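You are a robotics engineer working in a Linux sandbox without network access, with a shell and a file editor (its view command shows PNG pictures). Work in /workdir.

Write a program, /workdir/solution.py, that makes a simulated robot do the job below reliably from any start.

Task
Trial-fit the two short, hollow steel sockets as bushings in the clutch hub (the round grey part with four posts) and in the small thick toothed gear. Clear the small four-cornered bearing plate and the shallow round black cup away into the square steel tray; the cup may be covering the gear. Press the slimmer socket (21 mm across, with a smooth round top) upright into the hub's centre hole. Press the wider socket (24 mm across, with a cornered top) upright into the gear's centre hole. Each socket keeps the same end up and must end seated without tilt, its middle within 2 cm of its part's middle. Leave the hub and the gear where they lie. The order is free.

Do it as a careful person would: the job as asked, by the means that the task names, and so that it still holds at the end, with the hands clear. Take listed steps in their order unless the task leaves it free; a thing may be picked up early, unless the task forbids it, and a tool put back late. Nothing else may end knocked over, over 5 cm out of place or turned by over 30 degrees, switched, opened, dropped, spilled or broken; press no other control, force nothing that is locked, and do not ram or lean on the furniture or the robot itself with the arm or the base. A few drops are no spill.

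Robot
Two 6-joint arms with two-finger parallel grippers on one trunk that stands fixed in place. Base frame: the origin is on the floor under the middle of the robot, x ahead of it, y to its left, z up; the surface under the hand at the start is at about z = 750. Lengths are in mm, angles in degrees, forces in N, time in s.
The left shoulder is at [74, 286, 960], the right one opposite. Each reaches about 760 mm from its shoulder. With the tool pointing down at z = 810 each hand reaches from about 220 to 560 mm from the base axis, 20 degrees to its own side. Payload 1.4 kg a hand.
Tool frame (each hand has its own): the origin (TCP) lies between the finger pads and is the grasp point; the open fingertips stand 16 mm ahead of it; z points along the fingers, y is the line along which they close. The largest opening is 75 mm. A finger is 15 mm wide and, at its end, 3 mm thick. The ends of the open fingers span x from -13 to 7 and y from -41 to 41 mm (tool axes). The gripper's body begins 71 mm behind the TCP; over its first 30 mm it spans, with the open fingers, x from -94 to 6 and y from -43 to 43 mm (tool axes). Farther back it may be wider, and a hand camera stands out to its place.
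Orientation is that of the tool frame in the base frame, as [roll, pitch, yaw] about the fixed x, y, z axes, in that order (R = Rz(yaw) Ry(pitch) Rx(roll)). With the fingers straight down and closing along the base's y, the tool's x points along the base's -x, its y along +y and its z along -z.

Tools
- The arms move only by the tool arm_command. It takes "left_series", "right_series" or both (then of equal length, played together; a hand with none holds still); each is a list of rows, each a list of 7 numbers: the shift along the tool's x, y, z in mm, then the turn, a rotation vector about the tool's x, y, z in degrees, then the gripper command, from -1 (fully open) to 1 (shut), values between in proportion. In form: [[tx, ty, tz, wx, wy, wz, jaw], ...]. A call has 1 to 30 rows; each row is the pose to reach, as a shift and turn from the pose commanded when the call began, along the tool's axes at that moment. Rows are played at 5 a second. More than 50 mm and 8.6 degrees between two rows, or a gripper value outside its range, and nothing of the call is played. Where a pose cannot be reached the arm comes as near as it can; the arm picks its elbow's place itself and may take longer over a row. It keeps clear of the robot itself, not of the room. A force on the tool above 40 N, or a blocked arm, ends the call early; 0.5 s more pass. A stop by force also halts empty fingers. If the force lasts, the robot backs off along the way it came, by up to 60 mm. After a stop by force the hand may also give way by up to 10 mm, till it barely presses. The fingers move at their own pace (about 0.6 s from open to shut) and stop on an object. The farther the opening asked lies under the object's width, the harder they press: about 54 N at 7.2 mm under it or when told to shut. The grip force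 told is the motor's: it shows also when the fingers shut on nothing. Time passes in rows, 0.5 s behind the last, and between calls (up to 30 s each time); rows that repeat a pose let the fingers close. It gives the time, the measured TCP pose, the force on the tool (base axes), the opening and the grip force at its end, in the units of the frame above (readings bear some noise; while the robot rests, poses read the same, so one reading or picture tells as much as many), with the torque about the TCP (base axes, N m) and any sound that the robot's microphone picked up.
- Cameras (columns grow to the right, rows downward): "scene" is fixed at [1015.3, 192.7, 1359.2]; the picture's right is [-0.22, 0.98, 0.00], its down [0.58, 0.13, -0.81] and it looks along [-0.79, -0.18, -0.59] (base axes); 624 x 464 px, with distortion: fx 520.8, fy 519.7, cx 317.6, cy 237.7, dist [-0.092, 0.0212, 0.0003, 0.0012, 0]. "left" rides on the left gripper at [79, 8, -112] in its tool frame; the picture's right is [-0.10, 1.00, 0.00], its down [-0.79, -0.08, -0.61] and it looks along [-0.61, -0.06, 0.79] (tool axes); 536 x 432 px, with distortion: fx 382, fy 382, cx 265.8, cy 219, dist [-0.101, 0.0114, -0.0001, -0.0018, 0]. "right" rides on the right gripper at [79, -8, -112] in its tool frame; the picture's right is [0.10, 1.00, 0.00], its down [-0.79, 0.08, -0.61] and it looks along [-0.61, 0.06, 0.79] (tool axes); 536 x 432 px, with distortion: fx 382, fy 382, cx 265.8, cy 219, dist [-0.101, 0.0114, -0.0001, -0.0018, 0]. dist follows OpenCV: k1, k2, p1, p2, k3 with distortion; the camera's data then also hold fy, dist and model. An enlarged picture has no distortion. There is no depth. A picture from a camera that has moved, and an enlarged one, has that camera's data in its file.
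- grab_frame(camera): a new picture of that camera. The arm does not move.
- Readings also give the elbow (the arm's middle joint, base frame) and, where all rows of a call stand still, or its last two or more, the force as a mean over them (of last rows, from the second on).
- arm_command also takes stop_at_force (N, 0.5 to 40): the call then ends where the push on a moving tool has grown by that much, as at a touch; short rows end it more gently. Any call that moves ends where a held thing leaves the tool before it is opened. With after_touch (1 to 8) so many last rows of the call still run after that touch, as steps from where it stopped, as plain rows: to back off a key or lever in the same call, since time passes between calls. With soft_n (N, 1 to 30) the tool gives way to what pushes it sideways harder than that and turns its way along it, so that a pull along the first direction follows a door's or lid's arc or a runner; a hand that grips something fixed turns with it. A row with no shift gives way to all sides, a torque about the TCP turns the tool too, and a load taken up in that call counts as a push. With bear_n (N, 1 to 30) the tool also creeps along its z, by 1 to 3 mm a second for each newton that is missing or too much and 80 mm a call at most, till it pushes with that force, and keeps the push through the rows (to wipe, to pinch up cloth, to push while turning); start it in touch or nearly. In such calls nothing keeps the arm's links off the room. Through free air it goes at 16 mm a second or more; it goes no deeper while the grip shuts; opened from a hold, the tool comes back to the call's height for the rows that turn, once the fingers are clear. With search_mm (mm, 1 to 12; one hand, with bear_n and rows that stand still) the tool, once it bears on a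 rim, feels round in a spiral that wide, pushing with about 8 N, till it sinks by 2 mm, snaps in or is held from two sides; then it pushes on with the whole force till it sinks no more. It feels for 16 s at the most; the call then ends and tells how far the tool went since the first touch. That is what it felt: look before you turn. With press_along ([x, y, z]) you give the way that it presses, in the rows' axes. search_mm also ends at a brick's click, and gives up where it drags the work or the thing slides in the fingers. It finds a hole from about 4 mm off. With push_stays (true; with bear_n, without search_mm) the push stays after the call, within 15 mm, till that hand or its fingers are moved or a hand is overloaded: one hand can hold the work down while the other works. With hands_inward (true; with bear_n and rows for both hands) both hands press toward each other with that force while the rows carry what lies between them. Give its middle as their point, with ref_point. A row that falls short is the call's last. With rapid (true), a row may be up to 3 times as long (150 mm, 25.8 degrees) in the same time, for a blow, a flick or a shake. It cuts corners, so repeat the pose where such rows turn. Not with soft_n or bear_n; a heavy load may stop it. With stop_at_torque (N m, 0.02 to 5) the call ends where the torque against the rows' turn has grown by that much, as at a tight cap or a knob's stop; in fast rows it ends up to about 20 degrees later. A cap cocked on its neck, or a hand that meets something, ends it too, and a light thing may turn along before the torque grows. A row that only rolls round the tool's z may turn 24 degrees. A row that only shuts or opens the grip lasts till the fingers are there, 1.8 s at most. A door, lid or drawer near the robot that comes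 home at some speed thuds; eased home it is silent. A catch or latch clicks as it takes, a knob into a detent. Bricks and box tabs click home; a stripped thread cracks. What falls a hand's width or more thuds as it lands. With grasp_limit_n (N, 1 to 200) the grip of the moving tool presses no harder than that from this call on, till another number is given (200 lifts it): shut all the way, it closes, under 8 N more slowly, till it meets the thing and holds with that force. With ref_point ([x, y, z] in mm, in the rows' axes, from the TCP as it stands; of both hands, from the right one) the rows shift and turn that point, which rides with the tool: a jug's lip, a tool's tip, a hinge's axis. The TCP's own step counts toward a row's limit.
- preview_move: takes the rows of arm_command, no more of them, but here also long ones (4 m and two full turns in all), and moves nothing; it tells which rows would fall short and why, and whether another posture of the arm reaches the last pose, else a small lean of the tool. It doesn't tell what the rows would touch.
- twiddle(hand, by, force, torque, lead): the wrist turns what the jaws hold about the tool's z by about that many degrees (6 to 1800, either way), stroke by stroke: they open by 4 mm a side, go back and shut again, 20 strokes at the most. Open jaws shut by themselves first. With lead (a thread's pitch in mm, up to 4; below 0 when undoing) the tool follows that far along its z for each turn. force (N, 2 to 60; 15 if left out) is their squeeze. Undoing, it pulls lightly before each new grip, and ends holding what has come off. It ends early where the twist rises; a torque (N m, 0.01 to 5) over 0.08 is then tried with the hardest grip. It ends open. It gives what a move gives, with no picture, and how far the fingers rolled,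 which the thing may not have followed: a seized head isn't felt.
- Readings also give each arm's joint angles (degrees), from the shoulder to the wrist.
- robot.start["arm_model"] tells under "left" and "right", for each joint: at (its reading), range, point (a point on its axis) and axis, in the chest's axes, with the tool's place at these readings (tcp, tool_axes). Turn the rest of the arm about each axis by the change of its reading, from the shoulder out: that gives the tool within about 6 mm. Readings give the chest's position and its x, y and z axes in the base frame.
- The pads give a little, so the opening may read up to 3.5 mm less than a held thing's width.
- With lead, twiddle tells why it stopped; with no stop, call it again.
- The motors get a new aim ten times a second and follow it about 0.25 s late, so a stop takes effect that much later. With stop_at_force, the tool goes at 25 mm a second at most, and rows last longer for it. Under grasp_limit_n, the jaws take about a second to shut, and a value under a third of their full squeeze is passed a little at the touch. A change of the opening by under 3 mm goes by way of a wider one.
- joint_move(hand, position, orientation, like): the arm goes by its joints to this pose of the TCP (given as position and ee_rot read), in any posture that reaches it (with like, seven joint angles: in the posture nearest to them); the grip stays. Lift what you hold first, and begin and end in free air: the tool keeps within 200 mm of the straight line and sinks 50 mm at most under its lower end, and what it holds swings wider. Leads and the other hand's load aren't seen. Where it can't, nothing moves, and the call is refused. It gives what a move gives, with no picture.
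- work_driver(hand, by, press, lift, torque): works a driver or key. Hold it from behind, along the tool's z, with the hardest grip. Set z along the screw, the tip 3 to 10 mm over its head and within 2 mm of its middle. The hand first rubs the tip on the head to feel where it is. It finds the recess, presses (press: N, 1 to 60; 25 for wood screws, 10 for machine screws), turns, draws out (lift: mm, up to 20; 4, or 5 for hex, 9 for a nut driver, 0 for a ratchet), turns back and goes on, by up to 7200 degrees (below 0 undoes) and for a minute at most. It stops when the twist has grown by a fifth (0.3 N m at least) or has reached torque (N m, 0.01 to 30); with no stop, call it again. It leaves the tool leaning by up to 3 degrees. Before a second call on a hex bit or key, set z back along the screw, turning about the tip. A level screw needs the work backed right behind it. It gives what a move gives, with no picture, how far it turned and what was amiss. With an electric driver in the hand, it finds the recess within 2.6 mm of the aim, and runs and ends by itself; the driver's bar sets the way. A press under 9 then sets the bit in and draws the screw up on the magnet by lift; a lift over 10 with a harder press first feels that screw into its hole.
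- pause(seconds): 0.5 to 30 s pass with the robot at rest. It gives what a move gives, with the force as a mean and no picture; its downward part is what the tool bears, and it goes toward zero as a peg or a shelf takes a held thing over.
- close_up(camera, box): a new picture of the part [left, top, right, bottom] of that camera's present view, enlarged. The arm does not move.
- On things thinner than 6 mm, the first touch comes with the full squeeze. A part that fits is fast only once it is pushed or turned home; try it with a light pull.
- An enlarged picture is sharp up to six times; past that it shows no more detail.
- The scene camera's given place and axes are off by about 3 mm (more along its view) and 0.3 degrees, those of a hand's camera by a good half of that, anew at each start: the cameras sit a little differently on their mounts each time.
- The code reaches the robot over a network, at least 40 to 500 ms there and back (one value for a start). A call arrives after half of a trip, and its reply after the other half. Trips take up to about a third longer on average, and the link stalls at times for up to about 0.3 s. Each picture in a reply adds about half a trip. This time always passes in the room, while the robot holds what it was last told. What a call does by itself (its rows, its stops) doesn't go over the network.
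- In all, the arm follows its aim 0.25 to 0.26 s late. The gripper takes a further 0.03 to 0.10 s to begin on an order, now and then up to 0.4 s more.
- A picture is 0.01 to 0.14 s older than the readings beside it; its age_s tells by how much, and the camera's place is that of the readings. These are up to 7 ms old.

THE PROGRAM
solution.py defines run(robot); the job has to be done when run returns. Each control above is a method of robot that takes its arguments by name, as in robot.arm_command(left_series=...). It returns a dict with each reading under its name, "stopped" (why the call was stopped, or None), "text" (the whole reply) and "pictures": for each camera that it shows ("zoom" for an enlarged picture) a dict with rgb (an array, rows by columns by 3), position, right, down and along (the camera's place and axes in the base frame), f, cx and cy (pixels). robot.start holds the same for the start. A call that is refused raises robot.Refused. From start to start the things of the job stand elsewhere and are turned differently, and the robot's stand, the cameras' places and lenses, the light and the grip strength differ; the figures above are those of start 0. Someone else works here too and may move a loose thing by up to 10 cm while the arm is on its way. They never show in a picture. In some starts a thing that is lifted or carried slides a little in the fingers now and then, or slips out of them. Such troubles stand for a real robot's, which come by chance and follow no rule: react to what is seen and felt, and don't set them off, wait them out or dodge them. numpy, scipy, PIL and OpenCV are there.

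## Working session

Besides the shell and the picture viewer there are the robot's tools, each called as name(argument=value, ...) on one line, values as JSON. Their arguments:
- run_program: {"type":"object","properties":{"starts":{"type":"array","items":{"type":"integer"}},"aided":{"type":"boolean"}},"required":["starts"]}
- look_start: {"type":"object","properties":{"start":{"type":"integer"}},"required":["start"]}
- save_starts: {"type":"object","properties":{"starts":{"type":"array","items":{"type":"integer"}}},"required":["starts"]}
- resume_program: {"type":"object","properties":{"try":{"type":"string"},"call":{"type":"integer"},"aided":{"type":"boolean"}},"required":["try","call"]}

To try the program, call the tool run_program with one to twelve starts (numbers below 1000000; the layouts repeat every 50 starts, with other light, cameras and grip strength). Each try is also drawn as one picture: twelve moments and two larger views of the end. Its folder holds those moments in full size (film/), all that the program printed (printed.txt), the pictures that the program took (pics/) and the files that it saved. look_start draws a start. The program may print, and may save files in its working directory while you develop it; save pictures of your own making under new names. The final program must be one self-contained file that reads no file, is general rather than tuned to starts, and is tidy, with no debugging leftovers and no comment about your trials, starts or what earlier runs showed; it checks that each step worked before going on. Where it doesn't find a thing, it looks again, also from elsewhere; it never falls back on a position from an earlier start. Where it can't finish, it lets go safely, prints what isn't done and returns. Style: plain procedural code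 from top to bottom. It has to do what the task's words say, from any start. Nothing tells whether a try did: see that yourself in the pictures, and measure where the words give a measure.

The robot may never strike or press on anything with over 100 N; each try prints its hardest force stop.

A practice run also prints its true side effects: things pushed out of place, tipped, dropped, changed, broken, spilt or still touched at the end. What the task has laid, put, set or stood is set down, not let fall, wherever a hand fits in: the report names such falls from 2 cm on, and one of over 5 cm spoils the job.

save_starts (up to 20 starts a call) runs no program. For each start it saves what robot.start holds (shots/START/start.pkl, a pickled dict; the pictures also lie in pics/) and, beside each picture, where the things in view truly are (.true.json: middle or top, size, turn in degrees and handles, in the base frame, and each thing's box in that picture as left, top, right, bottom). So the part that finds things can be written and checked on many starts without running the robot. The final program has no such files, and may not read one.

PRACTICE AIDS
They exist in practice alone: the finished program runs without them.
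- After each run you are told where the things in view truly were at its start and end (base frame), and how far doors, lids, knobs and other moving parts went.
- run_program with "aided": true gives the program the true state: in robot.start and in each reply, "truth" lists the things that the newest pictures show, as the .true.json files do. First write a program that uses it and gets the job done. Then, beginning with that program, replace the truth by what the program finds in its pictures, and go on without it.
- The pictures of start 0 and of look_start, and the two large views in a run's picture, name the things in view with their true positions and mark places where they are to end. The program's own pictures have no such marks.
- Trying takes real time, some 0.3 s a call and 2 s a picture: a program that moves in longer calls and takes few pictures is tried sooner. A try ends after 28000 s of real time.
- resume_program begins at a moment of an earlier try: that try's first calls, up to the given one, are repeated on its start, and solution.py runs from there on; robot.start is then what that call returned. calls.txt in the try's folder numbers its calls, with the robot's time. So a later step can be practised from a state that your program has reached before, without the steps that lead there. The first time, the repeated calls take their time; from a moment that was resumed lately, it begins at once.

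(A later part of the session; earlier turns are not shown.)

```bash
cd /workdir && cat src/00_head.py src/10_vision.py
```

```text
"""Clear the cup and the plate into the tray, and press the two sockets into the gear and the hub.

Parts are found by fitting models of their edges to enlarged pictures. All places are kept in the scene camera's
frame: a hand learns where it truly is by matching the bench's grain in its own picture to the scene camera's.
The bench is surveyed anew after every step, and a step that has not worked is begun again from what is seen.

A pose is a dict with "pos" (mm) and "rot" (a rotation matrix); parts and camera views are poses with more entries.
The dict job holds the robot, its last reading, the known parts and the state of each hand.
"""
import contextlib
import itertools

import cv2
import numpy as np
from scipy.optimize import least_squares
from scipy.spatial.transform import Rotation

TABLE = 750.0
UP = np.array([0.0, 0.0, 1.0])
HANDS = ("left", "right")
BASE = {"left": np.array([60.0, 300.0, 960.0]), "right": np.array([60.0, -300.0, 960.0])}


# ---------------------------------------------------------------- geometry

def turn(vector):
    """Rotation matrix of a rotation vector in degrees."""
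    return cv2.Rodrigues(np.radians(np.asarray(vector, float)))[0]


def turn_vector(rot):
    return Rotation.from_matrix(rot).as_rotvec(degrees=True)


def norm(vectors):
    return np.linalg.norm(vectors, axis=-1)


def unit(vectors):
    return vectors / (norm(vectors)[..., None] + 1e-9)


def bearing(vector):
    return np.degrees(np.arctan2(vector[1], vector[0]))


def yaw_of(part):
    return bearing(part["rot"][:, 0])


def wrap(angle, period):
    return (angle + period / 2) % period - period / 2


def standing(kind, foot, yaw):
    return {"kind": kind, "pos": np.asarray(foot, float), "rot": turn([0, 0, yaw])}


def shifted(pose, shift):
    return dict(pose, pos=pose["pos"] + shift)


def placed(frame, points):
    return frame["pos"] + points @ frame["rot"].T


def compose(frame, local):
    return dict(local, pos=frame["pos"] + frame["rot"] @ local["pos"], rot=frame["rot"] @ local["rot"])


def relative(frame, pose):
    return dict(pose, pos=(pose["pos"] - frame["pos"]) @ frame["rot"], rot=frame["rot"].T @ pose["rot"])


def nudged(thing, change):
    """A copy of a camera or part, shifted by change[:3] and turned by change[3:]."""
    return dict(thing, pos=thing["pos"] + change[:3], rot=turn(change[3:]) @ thing["rot"])


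# ---------------------------------------------------------------- cameras

def view_of(picture):
    u, _, vt = np.linalg.svd(np.array([picture["right"], picture["down"], picture["along"]], float).T)
    return {"rgb": np.asarray(picture["rgb"], np.float32),
            "pos": np.array(picture["position"], float), "rot": u @ vt,
            "f": np.array([picture["f"], picture.get("fy", picture["f"])], float),
            "c": np.array([picture["cx"], picture["cy"]], float),
            "dist": np.array(picture.get("dist", np.zeros(5)), float)}


def project(view, points):
    local = (np.asarray(points, float) - view["pos"]) @ view["rot"]
    depth = np.maximum(local[..., 2], 1.0)
    x, y = np.clip(local[..., 0] / depth, -1.5, 1.5), np.clip(local[..., 1] / depth, -1.5, 1.5)
    if view["dist"].any():
        k1, k2, p1, p2, k3 = view["dist"]
        r2 = x * x + y * y
        gain = 1 + r2 * (k1 + r2 * (k2 + r2 * k3))
        x, y = (x * gain + 2 * p1 * x * y + p2 * (r2 + 2 * x * x),
                y * gain + p1 * (r2 + 2 * y * y) + 2 * p2 * x * y)
    return np.stack([x, y], -1) * view["f"] + view["c"]


def on_level(view, pixels, z):
    """Where the rays through these pixels meet the horizontal plane at height z."""
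    lens = np.array([[view["f"][0], 0, view["c"][0]], [0, view["f"][1], view["c"][1]], [0, 0, 1]])
    flat = cv2.undistortPoints(np.asarray(pixels, float).reshape(-1, 1, 2), lens, view["dist"])[:, 0]
    rays = np.c_[flat, np.ones(len(flat))] @ view["rot"].T
    return view["pos"] + rays * ((z - view["pos"][2]) / np.minimum(rays[:, 2:], -0.05))


def in_picture(view, pixels, border=3):
    size = np.array(view["rgb"].shape[1::-1])
    return ((pixels >= border) & (pixels < size - 1 - border)).all(-1)


def sample(image, pixels):
    return cv2.remap(image, pixels.astype(np.float32), None, cv2.INTER_LINEAR, borderMode=cv2.BORDER_REPLICATE)


def blur(image, sigma):
    return cv2.GaussianBlur(image, (0, 0), sigma)


def peaks(image, count, apart):
    """The image's highest values that lie this far apart, each with its row and column."""
    image, found = np.array(image, np.float32), []
    for _ in range(count):
        _, value, _, place = cv2.minMaxLoc(image)
        cv2.circle(image, place, apart, -9, -1)
        found.append((value, place[::-1]))
    return found


def top_view(view, image, corner, shape, cell, z):
    """The plane at height z as seen from straight above (rows along x), and where it is in view."""
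    xs, ys = (corner[k] + 4 * cell * np.arange(shape[k] // 4 + 2) for k in (0, 1))
    sparse = project(view, np.dstack(np.broadcast_arrays(xs[:, None], ys, z))).astype(np.float32)
    pixels = cv2.warpAffine(sparse, 4 * np.eye(2, 3), (int(shape[1]), int(shape[0])))
    return sample(image, pixels), in_picture(view, pixels)


def stitched(tiles):
    """One large picture from overlapping enlargements of a fixed camera."""
    f = np.mean([tile["f"][0] for tile in tiles])
    size = np.array(tiles[0]["rgb"].shape[1::-1])
    low = np.min([-tile["c"] / tile["f"] for tile in tiles], 0) * f
    high = np.max([(size - tile["c"]) / tile["f"] for tile in tiles], 0) * f
    ramps = [np.minimum(np.arange(n), np.arange(n)[::-1]).clip(0, 40) for n in size]
    feather = np.outer(ramps[1], ramps[0]).astype(np.float32)[..., None]
    total = np.zeros((*(high - low).astype(int)[::-1], 4), np.float32)
    for tile in tiles:
        scale = f / tile["f"]
        corner = -tile["c"] * scale - low
        (left, top), (width, height) = corner.astype(int), (size * scale).astype(int)
        window = total[top:top + height, left:left + width]
        window += cv2.warpAffine(np.dstack([tile["rgb"] * feather, feather]),
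                                 np.c_[np.diag(scale), corner - (left, top)], window.shape[1::-1])
    return dict(tiles[0], rgb=total[..., :3] / (total[..., 3:] + 1e-6), f=np.array([f, f]), c=-low)


def cropped(view, point, radius):
    """The part of a large picture that lies round this point."""
    size, half = np.array(view["rgb"].shape[1::-1]), radius * view["f"][0] / norm(point - view["pos"])
    low = np.clip(project(view, point) - half, 0, size - 16).astype(int)
    high = np.clip(project(view, point) + half, low + 16, size).astype(int)
    return dict(view, rgb=view["rgb"][low[1]:high[1], low[0]:high[0]], c=view["c"] - low)


# ---------------------------------------------------------------- locating a camera by the bench's grain

MAP_CORNER = np.array([-50.0, -850.0])
MAP_CELL = 0.75
MAP_SHAPE = np.array([1400, 2260])
GRAIN_SEARCHES = ((0, (24, 3)), (0, (45, 8, 3)), (0, (80, 8, 3)), (-18, (60, 8, 3)), (18, (60, 8, 3)))


def grain(view, corner, shape):
    """The fine mottling of the bench top, freed of shading."""
    grey, seen = top_view(view, blur(view["rgb"].mean(2), 0.6), corner, shape, MAP_CELL, TABLE)
    weight = seen.astype(np.float32)
    fine, coarse = (blur(np.log(grey + 12) * weight, s) / (blur(weight, s) + 1e-6) for s in (1.2, 5.3))
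    return np.tanh((fine - coarse) / 0.05) * weight


def peak_offset(before, peak, after):
    return 0.5 * (after - before) / np.maximum(2 * peak - before - after, 1e-6)


def grain_matches(view, chart, search, stride):
    """Pixels of the view, and the places on the chart that show the same patch of bench."""
    half = 18
    middle = on_level(view, [[view["c"][0], 100]], TABLE)[0, :2]
    span = min(1.2 * (view["pos"][2] - TABLE) + 80, 280)
    low, high = (np.clip((middle + s - MAP_CORNER) / MAP_CELL, search, MAP_SHAPE - search).astype(int)
                 for s in (-span, span))
    found = []
    if (high - low).min() > 2 * half:
        seen = grain(view, MAP_CORNER + low * MAP_CELL, high - low)
        for i in range(half, seen.shape[0] - half, stride):
            for j in range(half, seen.shape[1] - half, stride):
                patch = seen[i - half:i + half + 1, j - half:j + half + 1]
                if np.count_nonzero(patch) < 0.99 * patch.size:
                    continue
                row, col, wide = low[0] + i, low[1] + j, half + search
                fit = cv2.matchTemplate(chart[row - wide:row + wide + 1, col - wide:col + wide + 1], patch,
                                        cv2.TM_CCOEFF_NORMED)
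                _, best, _, (q, p) = cv2.minMaxLoc(fit)
                if best > 0.5 and 0 < min(p, q) and max(p, q) < 2 * search:
                    found.append([row, col, row - search + p + peak_offset(*fit[p - 1:p + 2, q]),
                                  col - search + q + peak_offset(*fit[p, q - 1:q + 2])])
    places = MAP_CORNER + np.reshape(found, (-1, 2, 2)) * MAP_CELL
    places = np.concatenate([places, np.full((len(places), 2, 1), TABLE)], -1)
    return places[:, 0], places[:, 1]


def aligned(view, chart, searches):
    """The view with its camera moved so that the grain that it shows meets the chart's, or None."""
    change = np.zeros(6)
    for search in searches:
        guess = nudged(view, change)
        expected, places = grain_matches(guess, chart, search, 26 if search > 10 else 16)
        if len(places) < 12:
            return None
        if search > 10:
            keep = cv2.findHomography(expected[:, :2], places[:, :2], cv2.RANSAC, 2.0)[1].ravel() > 0
            expected, places = expected[keep], places[keep]
        pixels = project(guess, expected)

        def misfit(x):
            return np.r_[(project(nudged(view, x), places) - pixels).ravel(), x / 50]

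        change = least_squares(misfit, change, loss="soft_l1", f_scale=0.5).x
        change = least_squares(misfit, change, loss="cauchy", f_scale=0.25).x
    agreeing = (norm(misfit(change)[:-6].reshape(-1, 2)) < 0.8).sum()
    return dict(nudged(view, change), agreeing=agreeing) if agreeing >= 30 and norm(change[3:]) < 14 else None


def located(guess, chart):
    """The view with its camera where the bench's grain shows it to be, or None. A large correction is checked again."""
    views = (aligned(shifted(guess, rise * UP), chart, searches) for rise, searches in GRAIN_SEARCHES)
    view = next(filter(None, views), None)
    if view and (norm(view["pos"] - guess["pos"]) > 8 or norm(view["rot"] - guess["rot"]).max() > 0.04):
        view = max(view, aligned(view, chart, (30, 8, 3)) or view, key=lambda found: found["agreeing"])
    return view


# ---------------------------------------------------------------- the parts' edges

def ring(radius, z, middle=(0, 0)):
    """Rows of [point, tangent] along a level circle."""
    a = np.linspace(0, 2 * np.pi, int(np.clip(6 * radius, 24, 150)), endpoint=False)
    cos, sin = np.cos(a), np.sin(a)
    return np.c_[middle[0] + radius * cos, middle[1] + radius * sin, 0 * a + z, -sin, cos, 0 * a]


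def line(start, end, count):
    return np.c_[np.linspace(start, end, count), np.tile(unit(np.subtract(end, start).astype(float)), (count, 1))]


def spun(edges, rot):
    return np.c_[edges[:, :3] @ rot.T, edges[:, 3:] @ rot.T]


def all_round(edges, times):
    return np.vstack([spun(edges, turn([0, 0, 360 * k / times])) for k in range(times)])


SOCKETS = ("wide", "slim")
SOCKET_RADIUS, SOCKET_HEIGHT, SOCKET_FLOOR = 9.2, 28.0, 12.5
SOCKET_FOOT = np.vstack([ring(9.2, 0.7), ring(9.2, 9.5), all_round(line([6.2, 0.6, 0.1], [0.6, 6.2, 0.1], 10), 4)])
FLATS = {"slim": 18.0, "wide": 21.0}
EDGES = {
    "hub": np.vstack([ring(12.6, 18), ring(37.2, 21), ring(51.3, 5.5), ring(55.6, 5.5)]),
    "posts": np.vstack([ring(12.5, 18), ring(37.2, 20.8),
                        all_round(np.vstack([ring(r, 31.8, middle=(25.6, 0)) for r in (3.1, 4.9)]), 4)]),
    "cup": np.vstack([ring(27.9, 13.5), ring(24.5, 13.5), ring(11, 7.5), ring(6, 7.5)]),
    "upturned cup": np.vstack([ring(24.9, 15.1), ring(27.9, 11.9)]),
    "gear": np.vstack([ring(26.2, 14.5), ring(21.7, 13.9), ring(12.9, 13.9), ring(8.7, 13.9)]),
    "plate": np.vstack([ring(9.6, 11), ring(13.4, 11), ring(15.6, 11),
                        all_round(np.vstack([line([26.2, -17, 5], [26.2, 17, 5], 30),
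                                             ring(5.9, 5, middle=(17.5, 17.5)),
                                             ring(3.3, 5, middle=(17.5, 17.5))]), 4)]),
    "upturned plate": all_round(np.vstack([line([26.5, -17, 12.2], [26.5, 17, 12.2], 30),
                                           ring(3.2, 12.2, middle=(18, 18)),
                                           ring(8.5, 12.2, middle=(18, 18))[:13]]), 4),
    "tray": all_round(line([84, -68, 39], [84, 68, 39], 70), 4),
    "stool": ring(55, 167),
    "slim": np.vstack([SOCKET_FOOT, ring(9.25, 26.8),
                       all_round(np.vstack([line([-3.4, 7.05, 28], [3.4, 7.05, 28], 10),
                                            line([8.1, 0, 16], [8.1, 0, 26], 5)]), 6)]),
    "wide": np.vstack([SOCKET_FOOT,
                       all_round(np.vstack([line([-2.8, 8.55, 28], [2.8, 8.55, 28], 7),
                                            line([9.15, -0.7, SOCKET_FLOOR], [9.15, 0.7, SOCKET_FLOOR], 3),
                                            line([-3.55, 8.5, 13], [-3.55, 8.5, 26], 9),
                                            line([3.55, 8.5, 13], [3.55, 8.5, 26], 9)]), 6)]),
}
YAWS = {"plate": range(0, 90, 4), "upturned plate": range(0, 90, 4), "tray": range(0, 90, 2), "posts": range(0, 90, 3),
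        "slim": range(0, 60, 6), "wide": range(0, 60, 6)}
SOLIDS = {"hub": [(56, 6), (39, 21), (29, 32)], "gear": [(29, 15)], "cup": [(28, 15)], "plate": [(34, 5), (16, 12)],
          "slim": [(11, 28)], "wide": [(12, 28)], "stool": [(112, 167)]}


def hull(name):
    """Points round the cylinders, each given by radius and height, that a part fills."""
    return np.vstack([ring(radius, z)[::3, :3] for radius, top in SOLIDS[name] for z in (0, top)])


def resting(kind, spot, yaw, tilt, roll=0):
    """A socket that rests on this spot with its top tipped by tilt towards yaw."""
    rot = turn([0, tilt, 0]) @ turn([0, 0, roll])
    middle = (FLATS[kind] if 45 < abs(tilt) < 135 else SOCKET_HEIGHT) / 2 * UP
    return dict(standing(kind, spot, yaw), tilt=tilt, body={"pos": middle - SOCKET_HEIGHT / 2 * rot[:, 2], "rot": rot})


def postures(kind, spot):
    """The ways in which a socket can rest on this spot: upright, on its side and on its head."""
    return [[resting(kind, spot, yaw, 0) for yaw in YAWS[kind]],
            [resting(kind, spot, yaw, tilt, roll)
             for yaw in range(0, 360, 8) for tilt in (80, 90) for roll in (30, 90, 150)],
            [resting(kind, spot, yaw, 180) for yaw in range(0, 180, 6)]]


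def tilt_of(part):
    return part.get("tilt", 0)


def is_lying(part):
    return 45 < tilt_of(part) < 135


def body_of(part):
    """The part's own frame, with z from its foot to its top."""
    return compose(part, part["body"]) if tilt_of(part) else part


def middle_of(part):
    return placed(body_of(part), EDGES[part["kind"]][:, 2].max() / 2 * UP)


def socket_edges(socket, eye):
    """The edges of a socket that show from that direction: those it does not hide itself, and its flanks.

    On its side it also shows streaks of light along its length."""
    kind = socket["kind"]
    edges, slant = EDGES[kind], max(norm(eye[:2]), 1e-3)
    points, way = edges[:, :3], eye / slant
    z, ahead = points[:, 2], points[:, :2] @ way[:2]
    within = np.sqrt((ahead ** 2 + SOCKET_RADIUS ** 2 - norm(points[:, :2]) ** 2).clip(0)) - ahead
    out = points + within[:, None] * way
    shown = (within < 0.2 + (z == SOCKET_HEIGHT) * (kind == "wide")) & (ahead > 1.5)
    shown |= (z >= SOCKET_FLOOR) & (out[:, 2] > SOCKET_HEIGHT + (kind == "slim") * (z < 26.5)) & (eye[2] > 0.12)
    shown |= (z < 1) & (eye[2] < -0.12)
    if kind == "wide":
        shown |= (abs(wrap(bearing(out.T), 60)) < 5) & (np.minimum(z, out[:, 2]) > SOCKET_FLOOR)
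    shown &= (0.618 * np.arange(len(edges)) % 1) ** 2 < 1 - (edges[:, 3:] @ eye) ** 2
    flank = line([SOCKET_RADIUS, 0, 2], [SOCKET_RADIUS, 0, 25], int(2 + 24 * slant))
    sides = (-90, 90) + (-45, -15, 15, 45) * is_lying(socket)
    return np.vstack([edges[shown]] + [spun(flank, turn([0, 0, bearing(eye) + side])) for side in sides])


def outline(view, part):
    """Points and tangents of those edges of the part that the camera can see."""
    body = body_of(part)
    if part["kind"] in SOCKETS:
        edges = socket_edges(part, unit(view["pos"] - middle_of(part)) @ body["rot"])
        edges = edges[edges[:, 2] > part.get("sunk", 0)]
    else:
        edges = part["edges"] if "edges" in part else EDGES[part["kind"]]
    return placed(body, edges[:, :3]), edges[:, 3:] @ body["rot"].T


def edge_field(rgb, sigma):
    """Edge directions as doubled-angle vectors, and their squared strength, over all three colours."""
    field = np.zeros(rgb.shape, np.float32)
    for colour in range(3):
        logs = blur(np.log(rgb[..., colour] + 12), sigma)
        gx, gy = (cv2.Scharr(logs, -1, k, 1 - k, scale=1 / 32 / np.sqrt(3)) for k in (1, 0))
        field += cv2.merge([gx * gx - gy * gy, 2 * gx * gy, gx * gx + gy * gy])
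    return field


def candidates(view, kind, low, high, count, foot=TABLE):
    """The places between the corners low and high where the picture's edges best match the part's."""
    cell = 1.5 if kind in ("tray", "stool") else 0.7
    edges = EDGES[kind]
    half = int(norm(edges[:, :2]).max() / cell) + 3
    corner = np.asarray(low[:2]) - half * cell
    shape = ((np.asarray(high[:2]) - low[:2]) / cell).astype(int) + 2 * half + 1
    pixels_per_cell = cell * view["f"][0] / norm(view["pos"] - np.r_[corner + shape * cell / 2, foot])
    image = blur(view["rgb"], 0.4 * pixels_per_cell)
    fields = {}
    for z in np.unique(edges[:, 2]):
        rgb, seen = top_view(view, image, corner, shape, cell, foot + z)
        field = edge_field(rgb, 0.5)
        fields[z] = [blur(field[..., k] * seen / (field[..., 2] + 0.04 ** 2), 0.7) for k in (0, 1)]
    best, best_yaw = np.full(shape, -1, np.float32), np.zeros(shape, np.float32)
    for yaw in YAWS.get(kind, [0.0]):
        spin = turn([0, 0, yaw]).T
        cells = np.round(edges[:, :3] @ spin / cell).astype(int) + half
        tx, ty, _ = (edges[:, 3:6] @ spin).T
        match = 0
        for z, field in fields.items():
            for layer, weight in zip(field, (tx * tx - ty * ty, -2 * tx * ty)):
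                kernel = np.zeros((2 * half + 1, 2 * half + 1), np.float32)
                np.add.at(kernel, (cells[:, 0], cells[:, 1]), weight * (edges[:, 2] == z) / len(edges))
                match = match + cv2.filter2D(layer, -1, kernel)
        best_yaw[match > best] = yaw
        best = np.maximum(best, match)
    inner = np.s_[half:-half, half:-half]
    return [standing(kind, [low[0] + i * cell, low[1] + j * cell, foot], best_yaw[inner][i, j])
            for match, (i, j) in peaks(best[inner], count, max(3, half // 5)) if match > 0.1]


def overlaid(view, guesses):
    """Each guess at a part's attitude, shifted on its level to where its outline best meets the picture's edges."""
    kind, middle, half, span = guesses[0]["kind"], middle_of(guesses[0]), 32, 20
    cell = 0.6 if kind in SOCKETS else 1.05
    step = cell * view["f"][0] / norm(middle - view["pos"])
    view = cropped(view, middle, 60 * cell)
    centre = project(view, middle)
    pixels = centre + step * (np.dstack(np.indices([2 * (half + span) + 1] * 2)[::-1]) - half - span)
    field = edge_field(sample(blur(view["rgb"], 0.4 * step), pixels), 0.5)
    field = blur(field[..., :2] * in_picture(view, pixels)[..., None] / (field[..., 2:] + 0.03 ** 2), 0.7)
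    windows = np.lib.stride_tricks.sliding_window_view(field, [2 * span + 1] * 2, (0, 1))
    found = []
    for guess in guesses:
        points, tangents = outline(view, guess)
        pixels = project(view, points)
        tx, ty = unit(project(view, points + 0.1 * tangents) - pixels).T
        columns, rows = (np.round((pixels - centre) / step).astype(int).clip(-half, half) + half).T
        match = np.tensordot(np.float32([ty * ty - tx * tx, -2 * tx * ty]).T, windows[rows, columns], 2)
        _, best, _, place = cv2.minMaxLoc(match / len(points))
        shift = on_level(view, centre + step * np.subtract(place, span), middle[2])[0] - middle
        found.append(dict(shifted(guess, shift), score=best))
    return found


def edge_profiles(view, part, offsets):
    """For each visible model point: its pixel, its normal, and the edge strength across it."""
    if "field" not in view:
        view["field"] = edge_field(view["rgb"], 0.9)
    points, tangents = outline(view, part)
    pixels = project(view, points)
    normals = unit(project(view, points + 0.1 * tangents) - pixels) @ [[0, 1], [-1, 0]]
    keep = in_picture(view, pixels)
    if "hidden" in view:
        keep &= sample(view["hidden"], pixels[None])[0] == 0
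    field = sample(view["field"], pixels[:, None] + normals[:, None] * offsets[:, None])
    nx, ny = normals.T[..., None]
    across = field[..., 0] * (nx * nx - ny * ny) + field[..., 1] * 2 * nx * ny
    return points[keep], pixels[keep], normals[keep], across[keep], field[keep, :, 2], keep.mean()


def fitted(views, part, freedom=None):
    """The part moved onto the pictures' edges, with a score from 0 to 1 for how well they agree.

    freedom tells how far each of the six coordinates may be expected to change."""
    if freedom is None:
        freedom = [5, 5, 0, 0, 0, 5 * (part["kind"] in YAWS)]
    x = np.zeros(6)
    for reach in (1.6, 1.0, 0.6):
        now = nudged(part, x * freedom)
        terms = []
        for view in views:
            scale = view["f"][0] / norm(part["pos"] - view["pos"])
            offsets = np.linspace(-1, 1, 17) * max(reach * scale, 2.0)
            points, pixels, normals, across, power, _ = edge_profiles(view, now, offsets)
            strength = across / np.sqrt(power + 1e-6)
            rows, k = np.arange(len(points)), strength[:, 1:-1].argmax(1) + 1
            peak = strength[rows, k].clip(0)
            fine = peak_offset(strength[rows, k - 1], peak, strength[rows, k + 1]).clip(-1, 1)
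            targets = pixels + normals * (offsets[k] + fine * (offsets[1] - offsets[0]))[:, None]
            terms.append((view, (points - now["pos"]) @ now["rot"], targets,
                          normals * (peak / (peak + 0.02) / scale)[:, None]))

        def misfit(x):
            moved = nudged(part, x * freedom)
            return np.concatenate([0.3 * x] + [
                ((project(view, moved["pos"] + local @ moved["rot"].T) - targets) * weights).sum(1)
                for view, local, targets, weights in terms])

        x = least_squares(misfit, x, loss="soft_l1", f_scale=0.1).x
    part = nudged(part, x * freedom)
    scores = []
    for view in views:
        scale = view["f"][0] / norm(part["pos"] - view["pos"])
        _, _, _, across, power, shown = edge_profiles(view, part, np.linspace(-1, 1, 5) * max(0.3 * scale, 0.7))
        scores.append((across / (power + 0.02 ** 2)).max(1).mean() if shown > 0.3 else 0.0)
    return dict(part, score=float(np.mean(scores)))
```

```bash
cd /workdir && cat src/30_survey.py src/40_plan.py
```

```text
# ---------------------------------------------------------------- finding the parts

CLEARED = ("cup", "plate")
HOST = {"wide": "gear", "slim": "hub"}
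MOUTH = {"wide": 14.9, "slim": 18.3}
SEAT_DEPTH = 14.2
TRAY_FLOOR = 4.0
FACES = {"cup": {"cup": 0, "upturned cup": 0.1}, "plate": {"plate": 0, "upturned plate": 0.02}}
WORK_LOW, WORK_HIGH = np.array([120, -620]), np.array([820, 560])
BEAM_EDGE = np.array([166.0, 866.0])


def score(part):
    return part["score"]


def first(entry):
    return entry[0]


def doubted(fit, doubt):
    return dict(fit, score=score(fit) - doubt)


def best_fit(view, guesses, freedom=None):
    fits = [dict(fitted([view], guess, freedom), sight=guess["pos"] - view["pos"]) for guess in guesses]
    return max(fits, key=score, default={"score": 0})


def resting_fits(view, spot):
    """How each socket in each posture best fits the view near this spot. In doubt a socket stands upright."""
    fits = [best_fit(view, sorted(overlaid(view, guesses), key=score)[-2:])
            for name in SOCKETS for guesses in postures(name, spot)]
    return [doubted(fit, 0.03 * tilt_of(fit) / 90) for fit in fits]


def sloping_fits(view, kind, place):
    """Fits of the cup or plate resting aslope near this place, its face towards the camera. In doubt it lies level."""
    freedom, steepest, fits = [5, 5, 5, 10, 10, 5 * (kind in YAWS)], 45 if kind in YAWS else 65, []
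    slopes = [np.array([0, 0, 0, a, b, 0]) for a in range(-60, 61, 10) for b in range(-60, 61, 10)
              if a == b == 0 or np.hypot(a, b) < steepest and unit(view["pos"] - place) @ turn([a, b, 0])[:, 2] > 0.4]
    rough = overlaid(view, [nudged(standing(kind, place, yaw), slope)
                            for yaw in YAWS.get(kind, [0])[::2] for slope in slopes])
    for guess in sorted(rough, key=score)[-4:]:
        fit = best_fit(view, [fitted([view], guess, freedom)], freedom)
        if abs(fit["pos"][2] - place[2]) < 20 and fit["rot"][:, 2] @ guess["rot"][:, 2] > 0.96:
            fits.append(doubted(fit, 0.06))
    return fits


def at_level(part, z):
    """The part moved along the line of sight on which it was found, till its foot is at height z."""
    return shifted(part, part["sight"] * (z - part["pos"][2]) / part["sight"][2])


def over_tray(job, place):
    tray = job["parts"].get("tray")
    return bool(tray) and abs((place - tray["pos"]) @ tray["rot"][:, :2]).max() < 80


def in_tray(job, name):
    return name in job["parts"] and over_tray(job, job["parts"][name]["pos"])


def mouth_of(job, name):
    return job["parts"][HOST[name]]["pos"] + MOUTH[name] * UP


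def depth_of(job, name):
    """How deep a socket stands in its part's hole."""
    if not {name, HOST[name]} <= set(job["parts"]):
        return -np.inf
    off = mouth_of(job, name) - job["parts"][name]["pos"]
    return off[2] if norm(off[:2]) < 5 else -np.inf


def clearance(job, points, without=()):
    """The least distance from these points to the known things on the bench and the beam that bears the arms."""
    least = (points[:, ::2] - BEAM_EDGE).max(1).min()
    for name, part in job["parts"].items():
        if name not in without:
            local = (points - part["pos"]) @ part["rot"]
            if name == "tray":
                solids = [(abs(abs(local[:, :2]).max(1) - 82) - 4, 40)]
            else:
                solids = [(norm(local[:, :2]) - radius, top) for radius, top in SOLIDS[name]]
            least = min(least, *(np.maximum(beside, local[:, 2] - top).min() for beside, top in solids))
    return least


def mosaic(job, view, across):
    size = np.array(view["rgb"].shape[1::-1])
    tile = size / (across - 0.5)
    corners = np.linspace(0, size - tile, across)
    return stitched([enlarged(job, view, [x, y, x + tile[0], y + tile[1]]) for x, y in itertools.product(*corners.T)])


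def dark_places(view):
    """Places where something of the cup's size is much darker than what lies around it."""
    cell, z = 3.0, TABLE + 20
    grey, seen = top_view(view, view["rgb"].mean(2), WORK_LOW, ((WORK_HIGH - WORK_LOW) / cell).astype(int), cell, z)
    large, small = (cv2.getStructuringElement(cv2.MORPH_ELLIPSE, (size, size)) for size in (25, 9))
    darkness = cv2.morphologyEx(blur(np.log(grey + 12), 1), cv2.MORPH_BLACKHAT, large) * seen
    blobs = blur(cv2.morphologyEx(darkness, cv2.MORPH_OPEN, small), 3)
    return [np.r_[WORK_LOW + cell * np.array(place), z - 7] for _, place in peaks(blobs, 3, 15)]


def level_fits(large, kind, low, high, count):
    size = 1.3 * norm(EDGES[kind][:, :3]).max() + 20
    return [best_fit(cropped(large, guess["pos"], size), [guess])
            for guess in candidates(large, kind, low, high, count, TABLE + 8 * (kind == "cup"))]


def find(large, name, last):
    """Fits of a part in the view, till one convinces: at its last place, level anywhere, upturned, and aslope.

    At its last place a part counts as seen even when partly covered."""
    fits, places = level_fits(large, name, last["pos"] - 10, last["pos"] + 10, 1) if last else [], []
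    if name not in CLEARED:
        fits += [dict(fit, score=0.7) for fit in fits if score(fit) > 0.45 and norm(fit["pos"] - last["pos"]) < 3]
    for kind, doubt in FACES.get(name, {name: 0}).items():
        if all(score(fit) < 0.8 for fit in fits):
            level = sorted(level_fits(large, kind, WORK_LOW, WORK_HIGH, 6), key=score)
            fits += [doubted(fit, doubt) for fit in level]
            places += [fit["pos"] for fit in level[-2:]]
    if name in CLEARED and all(score(fit) < 0.8 for fit in fits):
        for place in places + dark_places(large) * (name == "cup"):
            for kind, doubt in FACES[name].items():
                fits += [doubted(fit, doubt) for fit in sloping_fits(cropped(large, place, 65), kind, place)]
    return fits


def uncovered(view, parts, corner, shape, cell, z):
    """Where a top view of the plane at height z shows none of these parts."""
    free = np.ones(shape, np.float32)
    for name, part in parts.items():
        if name == "tray":
            points = np.array([[x, y, top] for x in (-87, 87) for y in (-87, 87) for top in (0, 40)])
        else:
            points = hull(name) * [1.06, 1.06, 1]
        cells = (on_level(view, project(view, placed(part, points)), z)[:, :2] - corner) / cell
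        cv2.fillConvexPoly(free, cv2.convexHull(cells[:, ::-1].astype(np.int32)), 0)
    return free


def small_things(view, parts):
    """Places where something of a socket's size stands out, each with a doubt that it stands alone on the bench."""
    cell, z = 0.7, TABLE + 22
    shape = ((WORK_HIGH - WORK_LOW) / cell).astype(int)
    grid = np.float32(WORK_LOW) + cell * np.dstack(np.indices(shape, np.float32))
    rgb, seen = top_view(view, view["rgb"], WORK_LOW, shape, cell, z)
    free = seen * uncovered(view, parts, WORK_LOW, shape, cell, z)
    fine, coarse = (edge_field(rgb, sigma)[..., 2] + 1e-9 for sigma in (0.6, 1.5))
    looks = np.dstack([np.log(coarse) / 2, 5 * np.log((rgb[..., 0] + 1) / (rgb[..., 2] + 1))])
    distance = np.where(free > 0, norm(grid - parts["hub"]["pos"][:2]), np.inf)
    bench = distance < distance.min() + 75
    usual = np.percentile(looks[bench], 60, 0)
    strong = free * fine / (fine + 12 * np.median(fine[bench]))
    radii = cell * norm(np.dstack(np.mgrid[-45:46, -45:46]))
    disc, band = (area / np.float32(area.sum()) for area in (abs(radii - 9) < 3, abs(radii - 25) < 6))
    clutter = (cv2.filter2D(strong, -1, band) + 0.02) / (cv2.filter2D(free, -1, band) + 0.02)
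    reach = np.min([norm(grid - base[:2]) for base in BASE.values()], 0)
    found = []
    for value, (i, j) in peaks(cv2.filter2D(strong, -1, disc) - 1.3 * clutter - (reach > 680), 100, 30):
        around = np.vstack([ring(radius, TABLE, grid[i, j])[:, :3] for radius in (20, 26, 32)])
        cells = (on_level(view, project(view, around), z)[:, :2] - WORK_LOW) / cell
        unlike = usual - np.percentile(sample(looks, cells[None, :, ::-1])[0], 60, 0)
        doubt = (unlike - [0.15, 0.4]).clip(0, 0.3).sum() + 3 * max(clutter[i, j] - 0.17, 0)
        doubt += max(reach[i, j] - 560, 0) / 300
        found.append((value - 0.3 * doubt, np.r_[grid[i, j], TABLE], doubt))
    return [(place, doubt) for _, place, doubt in sorted(found, key=first)[-26:] if doubt < 0.5]


def state_of(socket):
    """How a socket rests and, if upright, which one it is. Fallen over, the two look alike."""
    return "lying" if is_lying(socket) else "on its head" if tilt_of(socket) else socket["kind"]


def trust(job, socket):
    """What looks from close by have said for or against this socket resting so at this place."""
    value = 0.0
    for spot, state in job["notes"]:
        if norm((spot - socket["pos"])[:2]) < 8:
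            value = 0.3 if state == state_of(socket) else min(value, 0) - 0.3
    return value


def socket_options(job, view, place, doubt):
    """The sockets as fitted at this place, each with a rank for how likely it is to be there."""
    return [(score(fit) - doubt + trust(job, fit), fit) for fit in resting_fits(view, place)]


def search_sockets(job, view, large, expected):
    """Choose the sockets' likeliest places from all views so far. One not seen on the bench is sought in its hole."""
    parts, options = job["parts"], job["options"]
    things = [(max(map(first, socket_options(job, cropped(large, place, 55), place, doubt))), place, doubt)
              for place, doubt in small_things(large, parts)]
    for _, place, doubt in sorted(things, key=first)[-4:]:
        options += socket_options(job, close_up(job, view, place + 14 * UP, 25), place, doubt)
    for name in SOCKETS:
        if HOST[name] in parts:
            mouth = mouth_of(job, name)
            entered = standing(name, mouth - SEAT_DEPTH / 2 * UP, 0)
            options.append((0.42 + trust(job, entered), entered))
            if "sunk" in expected.get(name, ()) and norm((expected[name]["pos"] - mouth)[:2]) < 4:
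                options.append((1.2, expected[name]))
    options = [dict(socket, rank=rank) for rank, socket in options if rank > 0.2]
    choices = [[], *([socket] for socket in options)]
    choices += [[one, other] for one in options for other in options
                if (one["kind"], other["kind"]) == SOCKETS and norm(one["pos"] - other["pos"]) > 15]
    for socket in max(choices, key=lambda sockets: sum(socket["rank"] for socket in sockets)):
        parts[socket["kind"]] = socket
    log('  options', view['camera'], [(round(parts[n]['rank'], 2), n, parts[n]['pos'][:2].round(), tilt_of(parts[n])) for n in SOCKETS if n in parts])


def supported(job, name):
    """The cup or plate, moved along its line of sight till it bears on the bench or on something there."""
    on_gear = name == "cup" and "gear" not in job["parts"]
    floor = TABLE + (TRAY_FLOOR if in_tray(job, name) else MOUTH["wide"] * on_gear)
    for rise in range(45):
        part = at_level(job["parts"][name], floor + rise)
        rim, core = (placed(part, hull(name) * [share, share, 1]) for share in (0.9, 0.4))
        if rim[:, 2].min() > floor - 0.5 and clearance(job, core, CLEARED + SOCKETS) > -0.5:
            break
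    return part


def add_parts(job, view, large, expected):
    """Add to the known parts those that this view shows."""
    parts = job["parts"] = {name: part for name, part in job["parts"].items() if name not in SOCKETS}
    names = ["tray", "hub", "cup", "gear", "plate"] + ["stool"] * (view["camera"] == "scene")
    fits = [(score(fit), name, fit) for name in names if name not in parts
            for fit in find(large, name, expected.get(name))]
    for value, name, fit in sorted(fits, key=first, reverse=True):
        taken = any(norm((part["pos"] - fit["pos"])[:2]) < 25 for other, part in parts.items() if other != "tray")
        if value > 0.68 and name not in parts and (name in ("tray", "hub") or not taken):
            parts[name] = fit
            log('  search', fit['kind'], fit['pos'], fit['rot'][:2, 2] * 57, round(value, 2))
    for name in CLEARED:
        if name in parts:
            parts[name] = supported(job, name)
    if "hub" in parts:
        search_sockets(job, view, large, expected)


def chart_of(view, parts):
    """The bench's grain as the scene camera sees it, without the things that stand on it."""
    return grain(view, MAP_CORNER, MAP_SHAPE) * uncovered(view, parts, MAP_CORNER, MAP_SHAPE, MAP_CELL, TABLE)


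def missing(job, expected):
    """The parts that have not been found, or at a new place and not convincingly. The gear may lie under the cup."""
    found = [name for name, part in job["parts"].items()
             if part.get("rank", 1) > 0.5 or name in expected and norm(part["pos"] - expected[name]["pos"]) < 3]
    found += ["gear"] * ("cup" in found and not in_tray(job, "cup"))
    return [name for name in ("tray", "hub", "gear", "cup", "plate", *SOCKETS) if name not in found]


def zoom_on(job, hand, view, point, radius):
    return screened(job, masked(job, hand, close_up(job, view, point, radius)), point)


def in_plain_view(job, view, name):
    """Whether the camera looks down on the part steeply enough, and other things hide little of it."""
    part = job["parts"][name]
    steep = unit(view["pos"] - part["pos"])[2] > 0.33
    return steep and share_shown(screened(job, view, part["pos"]), part) > 0.6 * share_shown(view, part)


def sight_part(job, hand, view, name, anew=False):
    """Find a part other than a socket again from close by. anew also questions its height and slope."""
    part, radius, top = job["parts"][name], SOLIDS[name][0][0], SOLIDS[name][-1][1]
    kind, place = "posts" if name == "hub" else part["kind"], part["pos"]
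    zoom = zoom_on(job, hand, view, place + top / 2 * UP, min(radius + 16, 48))
    found = best_fit(zoom, [dict(part, kind=kind)] + candidates(zoom, kind, place - 10, place + 10, 3, place[2]))
    for z in (3, 15, 27) if anew and score(found) < 0.7 else ():
        found = max([found, *sloping_fits(zoom, kind, at_level(part, TABLE + z)["pos"])], key=score)
    lookalike = best_fit(zoom, candidates(zoom, "gear", place - 25, place + 25, 2) if name == "cup" else [])
    log('  sighted', found['kind'], found['pos'], found['pos'] - part['pos'], found['rot'][:2, 2] * 57, round(score(found), 2), 'yaw', round(yaw_of(found), 1), round(score(lookalike), 2))
    if score(found) <= max(0.5, score(lookalike)):
        raise RuntimeError(f"the {name} is not where it was thought to be")
    job["parts"][name] = found
    return found


def sight_in_hole(job, hand, view, name):
    """Find from close by how deep a socket stands in its part's hole."""
    job["parts"].pop(name)
    sight_part(job, hand, view, HOST[name])
    mouth = mouth_of(job, name)
    zoom = zoom_on(job, hand, view, mouth + 12 * UP, 30)
    guesses = [dict(standing(name, mouth - depth * UP, yaw), sunk=SEAT_DEPTH + 1)
               for depth in np.linspace(0, SEAT_DEPTH, 11) for yaw in range(0, 60, 12)]
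    found = max((fitted([zoom], guess, [0.1, 0.1, 3, 0, 0, 5]) for guess in guesses), key=score)
    log('  INHOLE', found['pos'] - mouth, round(score(found), 2), rel(name))
    job["notes"].append((mouth, state_of(found) if score(found) > 0.58 else None))
    if score(found) <= 0.58:
        raise RuntimeError(f"the {name} socket does not stand in the {HOST[name]}")
    job["parts"][name] = found
    return found


def sight_socket(job, hand, view, name):
    """Find a socket on the bench again from close by, and note which one it is and how it rests.

    Where it has just been seen upright, it may be partly hidden."""
    part = job["parts"][name]
    fits = resting_fits(zoom_on(job, hand, view, middle_of(part), 28), part["pos"])
    found = max((doubted(fit, -0.15 * (trust(job, fit) > 0 and not tilt_of(fit))) for fit in fits), key=score)
    state = state_of(found) if score(found) > (0.42 if is_lying(found) else 0.52) else None
    log('  sighted', name, state_of(found), found['pos'], found['pos'] - part['pos'], round(score(found), 2), 'yaw', round(yaw_of(found), 1))
    job["notes"] += [(part["pos"], None)] + [(found["pos"], state)] * bool(state)
    if state != state_of(part):
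        raise RuntimeError(f"the {name} socket is not as it was thought to be")
    job["parts"][name] = dict(found, kind=name)
    return found


def sighted(job, hand, view, name, anew=False):
    if name not in SOCKETS:
        return sight_part(job, hand, view, name, anew)
    return (sight_in_hole if depth_of(job, name) > -3 else sight_socket)(job, hand, view, name)


def sight_load(job, hand, view):
    """Find how far the held socket has slid along its axis between the fingers, or swung round in them."""
    held = job[hand]["held"]
    socket = compose(true_pose(job, hand), held)
    zoom = close_up(job, view, placed(socket, SOCKET_HEIGHT / 2 * UP), 26)
    zoom = relative(socket, masked(job, hand, zoom, with_load=False))
    slid = max((fitted([zoom], dict(held, pos=z * UP, rot=np.eye(3)), [0.05, 0.05, 3, 0, 0, 3])
                for z in range(-9, 5)), key=score)
    swings = [turn([0, pitch, 0]) for pitch in range(-18, 37, 6)]
    swung = max((fitted([zoom], dict(held, pos=18 * UP + rot @ ((z - 18) * UP), rot=rot), [2, 0.05, 3, 0, 8, 3])
                 for rot in swings for z in range(-8, 5, 2)), key=score)
    log('  load', slid['pos'], round(score(slid), 2), swung['pos'], turn_vector(swung['rot']), round(score(swung), 2))
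    askew = score(swung) > score(slid) + 0.1
    job[hand]["held"] = compose(held, swung if askew else dict(slid, rot=np.eye(3)))
    if askew and norm(turn_vector(swung["rot"])) > 5 or max(score(slid), score(swung)) < 0.55:
        raise RuntimeError("the socket sits askew in the fingers")


# ---------------------------------------------------------------- choosing hands and grips

GRIP_LEVEL = {"cup": 5.5, "plate": 5.5, "slim": 11.0, "wide": 10.0}
PRESS_LEVEL, LYING_LEVEL = 19.0, 2.5
GRIP_WIDTH = {"cup": 55.0, "upturned cup": 55.0, "plate": 30.0, "upturned plate": 51.5, "slim": 17.0, "wide": 20.0}
OPENING = {"cup": 75.0, "upturned cup": 75.0, "plate": 46.0, "upturned plate": 68.0, "slim": 40.0, "wide": 42.0}
SIDES = {"slim": 6, "wide": 6, "upturned plate": 4}
BOSS_RADIUS, BOSS_HEIGHT, BOSS_TOP, RUN_UP = 16.0, 6.5, 11.0, 3.0
HOOK_TILT, SCAN = 6.0, 26.0
LEANS, VIEWING_LEAN, FLATTEST_LEAN = (-27, 48), 12, 54


def room_at(job, places, name):
    """How far these places are from all things but the named one, as seen from above."""
    return clearance(job, np.reshape(places, (-1, 3)) - 200 * UP, [name])


def shortfall(value, least, enough):
    return np.inf if value < least else (max(enough - value, 0) / (enough - least)) ** 2


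def awkwardness(job, hand, pose, shape, touching):
    """A cost for how near a pose comes to the joints' ends, the bench, other things and grips that failed."""
    joints = joints_for(job, hand, pose)
    cost = 2 * shortfall(np.minimum(joints - JOINT_LOW, JOINT_HIGH - joints).min(), 4, 28)
    if cost < np.inf:
        fingers, body = (placed(pose, points) for points in shape)
        cost += shortfall(clearance(job, fingers, touching), 2, 12) + shortfall(fingers[:, 2].min() - TABLE, 1, 2)
        cost += shortfall(min(clearance(job, body), body[:, 2].min() - TABLE), 6, 25)
        cost += shortfall(clearance(job, placed(pose_of(hand, joints), shape[1]), job["parts"]), 3, 10)
        cost += 0.5 * sum(norm(pose["pos"] - grip["pos"]) < 12 and norm(pose["rot"] - grip["rot"]).max() < 0.25
                          for grip in job[hand]["failed"])
    return cost


def grip_pose(name, foot, heading, lean, level=None):
    """The tool's pose when it holds a part that stands at foot, with the fingertips at that level above it."""
    rot, level = attitude(heading, lean), (level or GRIP_LEVEL[name]) + max(-lean, 0) / 4
    corner = foot + turn([0, 0, heading]) @ [-7.5 * np.cos(np.radians(2 * max(lean, 0))), 0, level]
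    return {"pos": corner - rot @ [7, 0, TIP], "rot": rot}


def squared_up(part, heading):
    """The nearest heading at which the fingers meet the part's sides squarely."""
    sides = 2 if is_lying(part) else SIDES.get(part["kind"])
    return heading + wrap(yaw_of(part) - heading, 360 / sides) if sides else heading


def squared_headings(part, ahead):
    return {round(squared_up(part, ahead + aside), 1) for aside in range(-60, 61, 12)}


def tilt_along(part, heading):
    """The part's tilt, negative where its top points against the heading."""
    return tilt_of(part) * (1 if abs(wrap(yaw_of(part) - heading, 360)) < 90 else -1)


def tray_spots(job, name):
    """Places on the tray's floor with their costs: clear of what lies there, and leaving room for the next thing."""
    tray, radius = job["parts"]["tray"], SOLIDS[name][0][0]
    spots = []
    for local in [np.array([x, y, TRAY_FLOOR]) for x in (-36, 0, 36) for y in (-36, 0, 36) if x or y]:
        spot = placed(tray, local)
        room = room_at(job, spot, name) - radius
        spots.append((shortfall(room, 6, 14) * 0.3 + 0.3 * (0 in local), spot))
    return [entry for entry in spots if entry[0] < np.inf]


def best_delivery(job, hand, name, lean, gap):
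    """Cost, place and heading for leaving a part that is held with this lean and gap."""
    shape = gripper_points(gap + 10)
    if name in SOCKETS:
        spots = [(0, job["parts"][HOST[name]]["pos"] + MOUTH[name] * UP)]
        swings = [(0, 0), (-SCAN, -HOOK_TILT), (SCAN, -HOOK_TILT)]
    else:
        spots, swings = tray_spots(job, name), [(0, 0)]
    options = [(np.inf, None, None)]
    for cost, spot in spots:
        for aside in (0, -15, 15, -30, 30):
            heading = bearing(spot - BASE[hand]) + aside
            worst = max(awkwardness(job, hand, grip_pose(name, spot, heading + twist, lean + tilt), shape,
                                    [name, HOST.get(name)]) for twist, tilt in swings)
            options.append((cost + worst + (aside / 60) ** 2, spot, heading))
    return min(options, key=first)


def grip_on(job, name, heading, lean):
    """The tool's pose for gripping a part as it rests."""
    part = job["parts"][name]
    level = LYING_LEVEL if is_lying(part) else PRESS_LEVEL if name in SOCKETS and depth_of(job, name) > 2 else None
    return compose(part, grip_pose(name, np.zeros(3), heading - yaw_of(part), lean, level))


def grip_plan(job, name, hand, heading, lean):
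    """A plan for a grip, with the pose above which the hand's camera gets a good view of the part."""
    return {"hand": hand, "heading": heading, "lean": lean,
            "pose": grip_on(job, name, heading, lean if lean >= 0 else VIEWING_LEAN)}


def opening(job, name):
    """How wide the fingers go round a part: less round a socket that is hemmed in."""
    part = job["parts"][name]
    hemmed_in = name in SOCKETS and room_at(job, part["pos"], name) < 26
    return GRIP_WIDTH[name] + 10 + 3 * is_lying(part) if hemmed_in else OPENING[part["kind"]]


def best_plan(job, name, hands):
    """The hand, lean and heading that suit both picking a part up and leaving it, or None.

    Only as a last resort does a hand lean very flat, or stretch for the plate, which can be pushed nearer."""
    part, shape = job["parts"][name], gripper_points(opening(job, name))
    under = [other for other, thing in job["parts"].items() if norm((thing["pos"] - part["pos"])[:2]) < 20]
    choosy = name == "plate" and not job["last resort"]
    plans = [(np.inf, None)]
    for hand, lean in itertools.product(hands, range(0, 1 + (FLATTEST_LEAN if job["last resort"] else LEANS[1]), 3)):
        ahead = bearing(part["pos"] - BASE[hand])
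        cost, heading = min((awkwardness(job, hand, grip_on(job, name, heading, lean), shape, under)
                             + ((heading - ahead) / 90) ** 2, heading) for heading in squared_headings(part, ahead))
        cost += ((lean - 13) / 30) ** 2
        stretched = joints_for(job, hand, grip_on(job, name, heading, lean))[2] < EASY_ELBOW
        if cost < min(plans, key=first)[0] and not (choosy and stretched):
            cost += best_delivery(job, hand, name, lean, GRIP_WIDTH[part["kind"]])[0]
            plans.append((cost, grip_plan(job, name, hand, heading, lean)))
    log('  plan', name, min(plans, key=first)[0], list((min(plans, key=first)[1] or {}).values())[:3])
    return min(plans, key=first)[1]


def pushing_pose(foot, way, rot):
    """The tool's pose, rolled onto its side, with the shut fingers set to push the plate's boss that way."""
    lower_finger = finger_sections(0, -np.sign(rot[2, 1]))[:2] @ rot.T
    across = 0.5 + np.clip(way @ rot[:, 0], -0.42, 0.42)
    tip, root = (1 - across) * lower_finger[:, 1] + across * lower_finger[:, 3]
    touch = tip + (root - tip) * (BOSS_TOP - GRIP_LEVEL["plate"]) / (root - tip)[2]
    return {"pos": foot - BOSS_RADIUS * way + BOSS_TOP * UP - touch, "rot": rot}


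def best_push(job, name, hands):
    """The hand, pose and shift that best bring the plate nearer to the arm that serves the tray, or None.

    Rolled onto its side, a hand reaches farther than it can grip. If not behind the boss, it gets onto its top."""
    foot, shape = job["parts"][name]["pos"], gripper_points(0)
    home = min(BASE.values(), key=lambda base: norm(base - job["parts"]["tray"]["pos"]))
    room = min(room_at(job, foot, name) - 0.5, 33)
    plans = [(np.inf, None)]
    for shift in [turn([0, 0, angle]) @ [length, 0, 0] for angle in range(0, 360, 15) for length in (25, 50)]:
        way, gain = unit(shift), norm(foot - home) - norm(foot + shift - home)
        if gain < 8 or room_at(job, np.linspace(foot, foot + shift, 12), name) < room:
            continue
        for hand, aside, lean, roll in itertools.product(hands, (-15, 0, 15), range(36, 58, 3), (-90, 90)):
            rot = attitude(bearing(foot - BASE[hand]) + aside, lean) @ turn([0, 0, roll])
            behind = pushing_pose(foot, way, rot)
            on_top = shifted(pushing_pose(foot, unit(rot[:, 2] * [1, 1, 0]), rot), BOSS_HEIGHT * UP)
            for doubt, pose in ((0, behind), (1.6, on_top)):
                poses = [shifted(pose, travel) for travel in np.linspace(-RUN_UP * way, shift, 3)]
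                cost = max(awkwardness(job, hand, pose, shape, [name]) for pose in poses) + (lean / 35) ** 2
                plans.append((cost + doubt - gain / 30, {"hand": hand, "shift": shift, "pose": poses[0]}))
    log('  drag', min(plans, key=first)[0], {k: v for k, v in (min(plans, key=first)[1] or {}).items() if k != 'pose'})
    return min(plans, key=first)[1]


def turning_spot(job, hand, name):
    """Cost, place and heading for standing a socket up: on open bench, where the hand can lean both ways."""
    own, shape = job["parts"][name]["pos"], gripper_points(OPENING[name])
    middle = job["parts"]["gear" if "gear" in job["parts"] else "hub"]["pos"]
    spots = [middle + turn([0, 0, angle]) @ [radius, 0, 0] for radius in (65, 90, 115) for angle in range(0, 360, 20)]
    options = [(np.inf, None, None)]
    for spot in spots + [own]:
        cost = shortfall(room_at(job, spot, name), 18, 40) + norm(spot - own) / 300
        if cost < np.inf and spot[0] > min(own[0] + 25, middle[0] - 30) and not over_tray(job, spot):
            for aside in range(-100, 101, 20):
                heading = bearing(spot - BASE[hand]) + aside
                poses = [grip_pose(name, spot, heading, lean, 4) for lean in LEANS]
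                worst = max(awkwardness(job, hand, pose, shape, [name]) for pose in poses)
                options.append((cost + worst + (aside / 90) ** 2, spot, heading))
    return min(options, key=first)


def parting_tilt(tilt, lean):
    """The tilt at which to let go of a fallen socket gripped so: for it to drop onto its foot, or else its side."""
    least = min((wrap(tilt + lean - end, 360) for end in LEANS), key=abs)
    return tilt if 24 < abs(least) < 90 else least


def best_righting(job, name, hands):
    """The hand, heading and lean for gripping a fallen socket so as to bring it nearest to upright, or None."""
    part, shape = job["parts"][name], gripper_points(opening(job, name))
    plans = [(np.inf, None)]
    for hand in hands:
        onward = turning_spot(job, hand, name)[0]
        for heading in squared_headings(part, bearing(part["pos"] - BASE[hand])):
            for lean in range(LEANS[0], LEANS[1] + 1, 3):
                left = abs(parting_tilt(tilt_along(part, heading), lean))
                cost = (left / 15) ** 2 if left < 45 else 9 + shortfall(180 - left, 55, 90)
                cost += onward + awkwardness(job, hand, grip_on(job, name, heading, lean), shape, [name])
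                plans.append((cost, grip_plan(job, name, hand, heading, lean)))
    log('  plan', name, min(plans, key=first)[0], list((min(plans, key=first)[1] or {}).values())[:3])
    return min(plans, key=first)[1]
```

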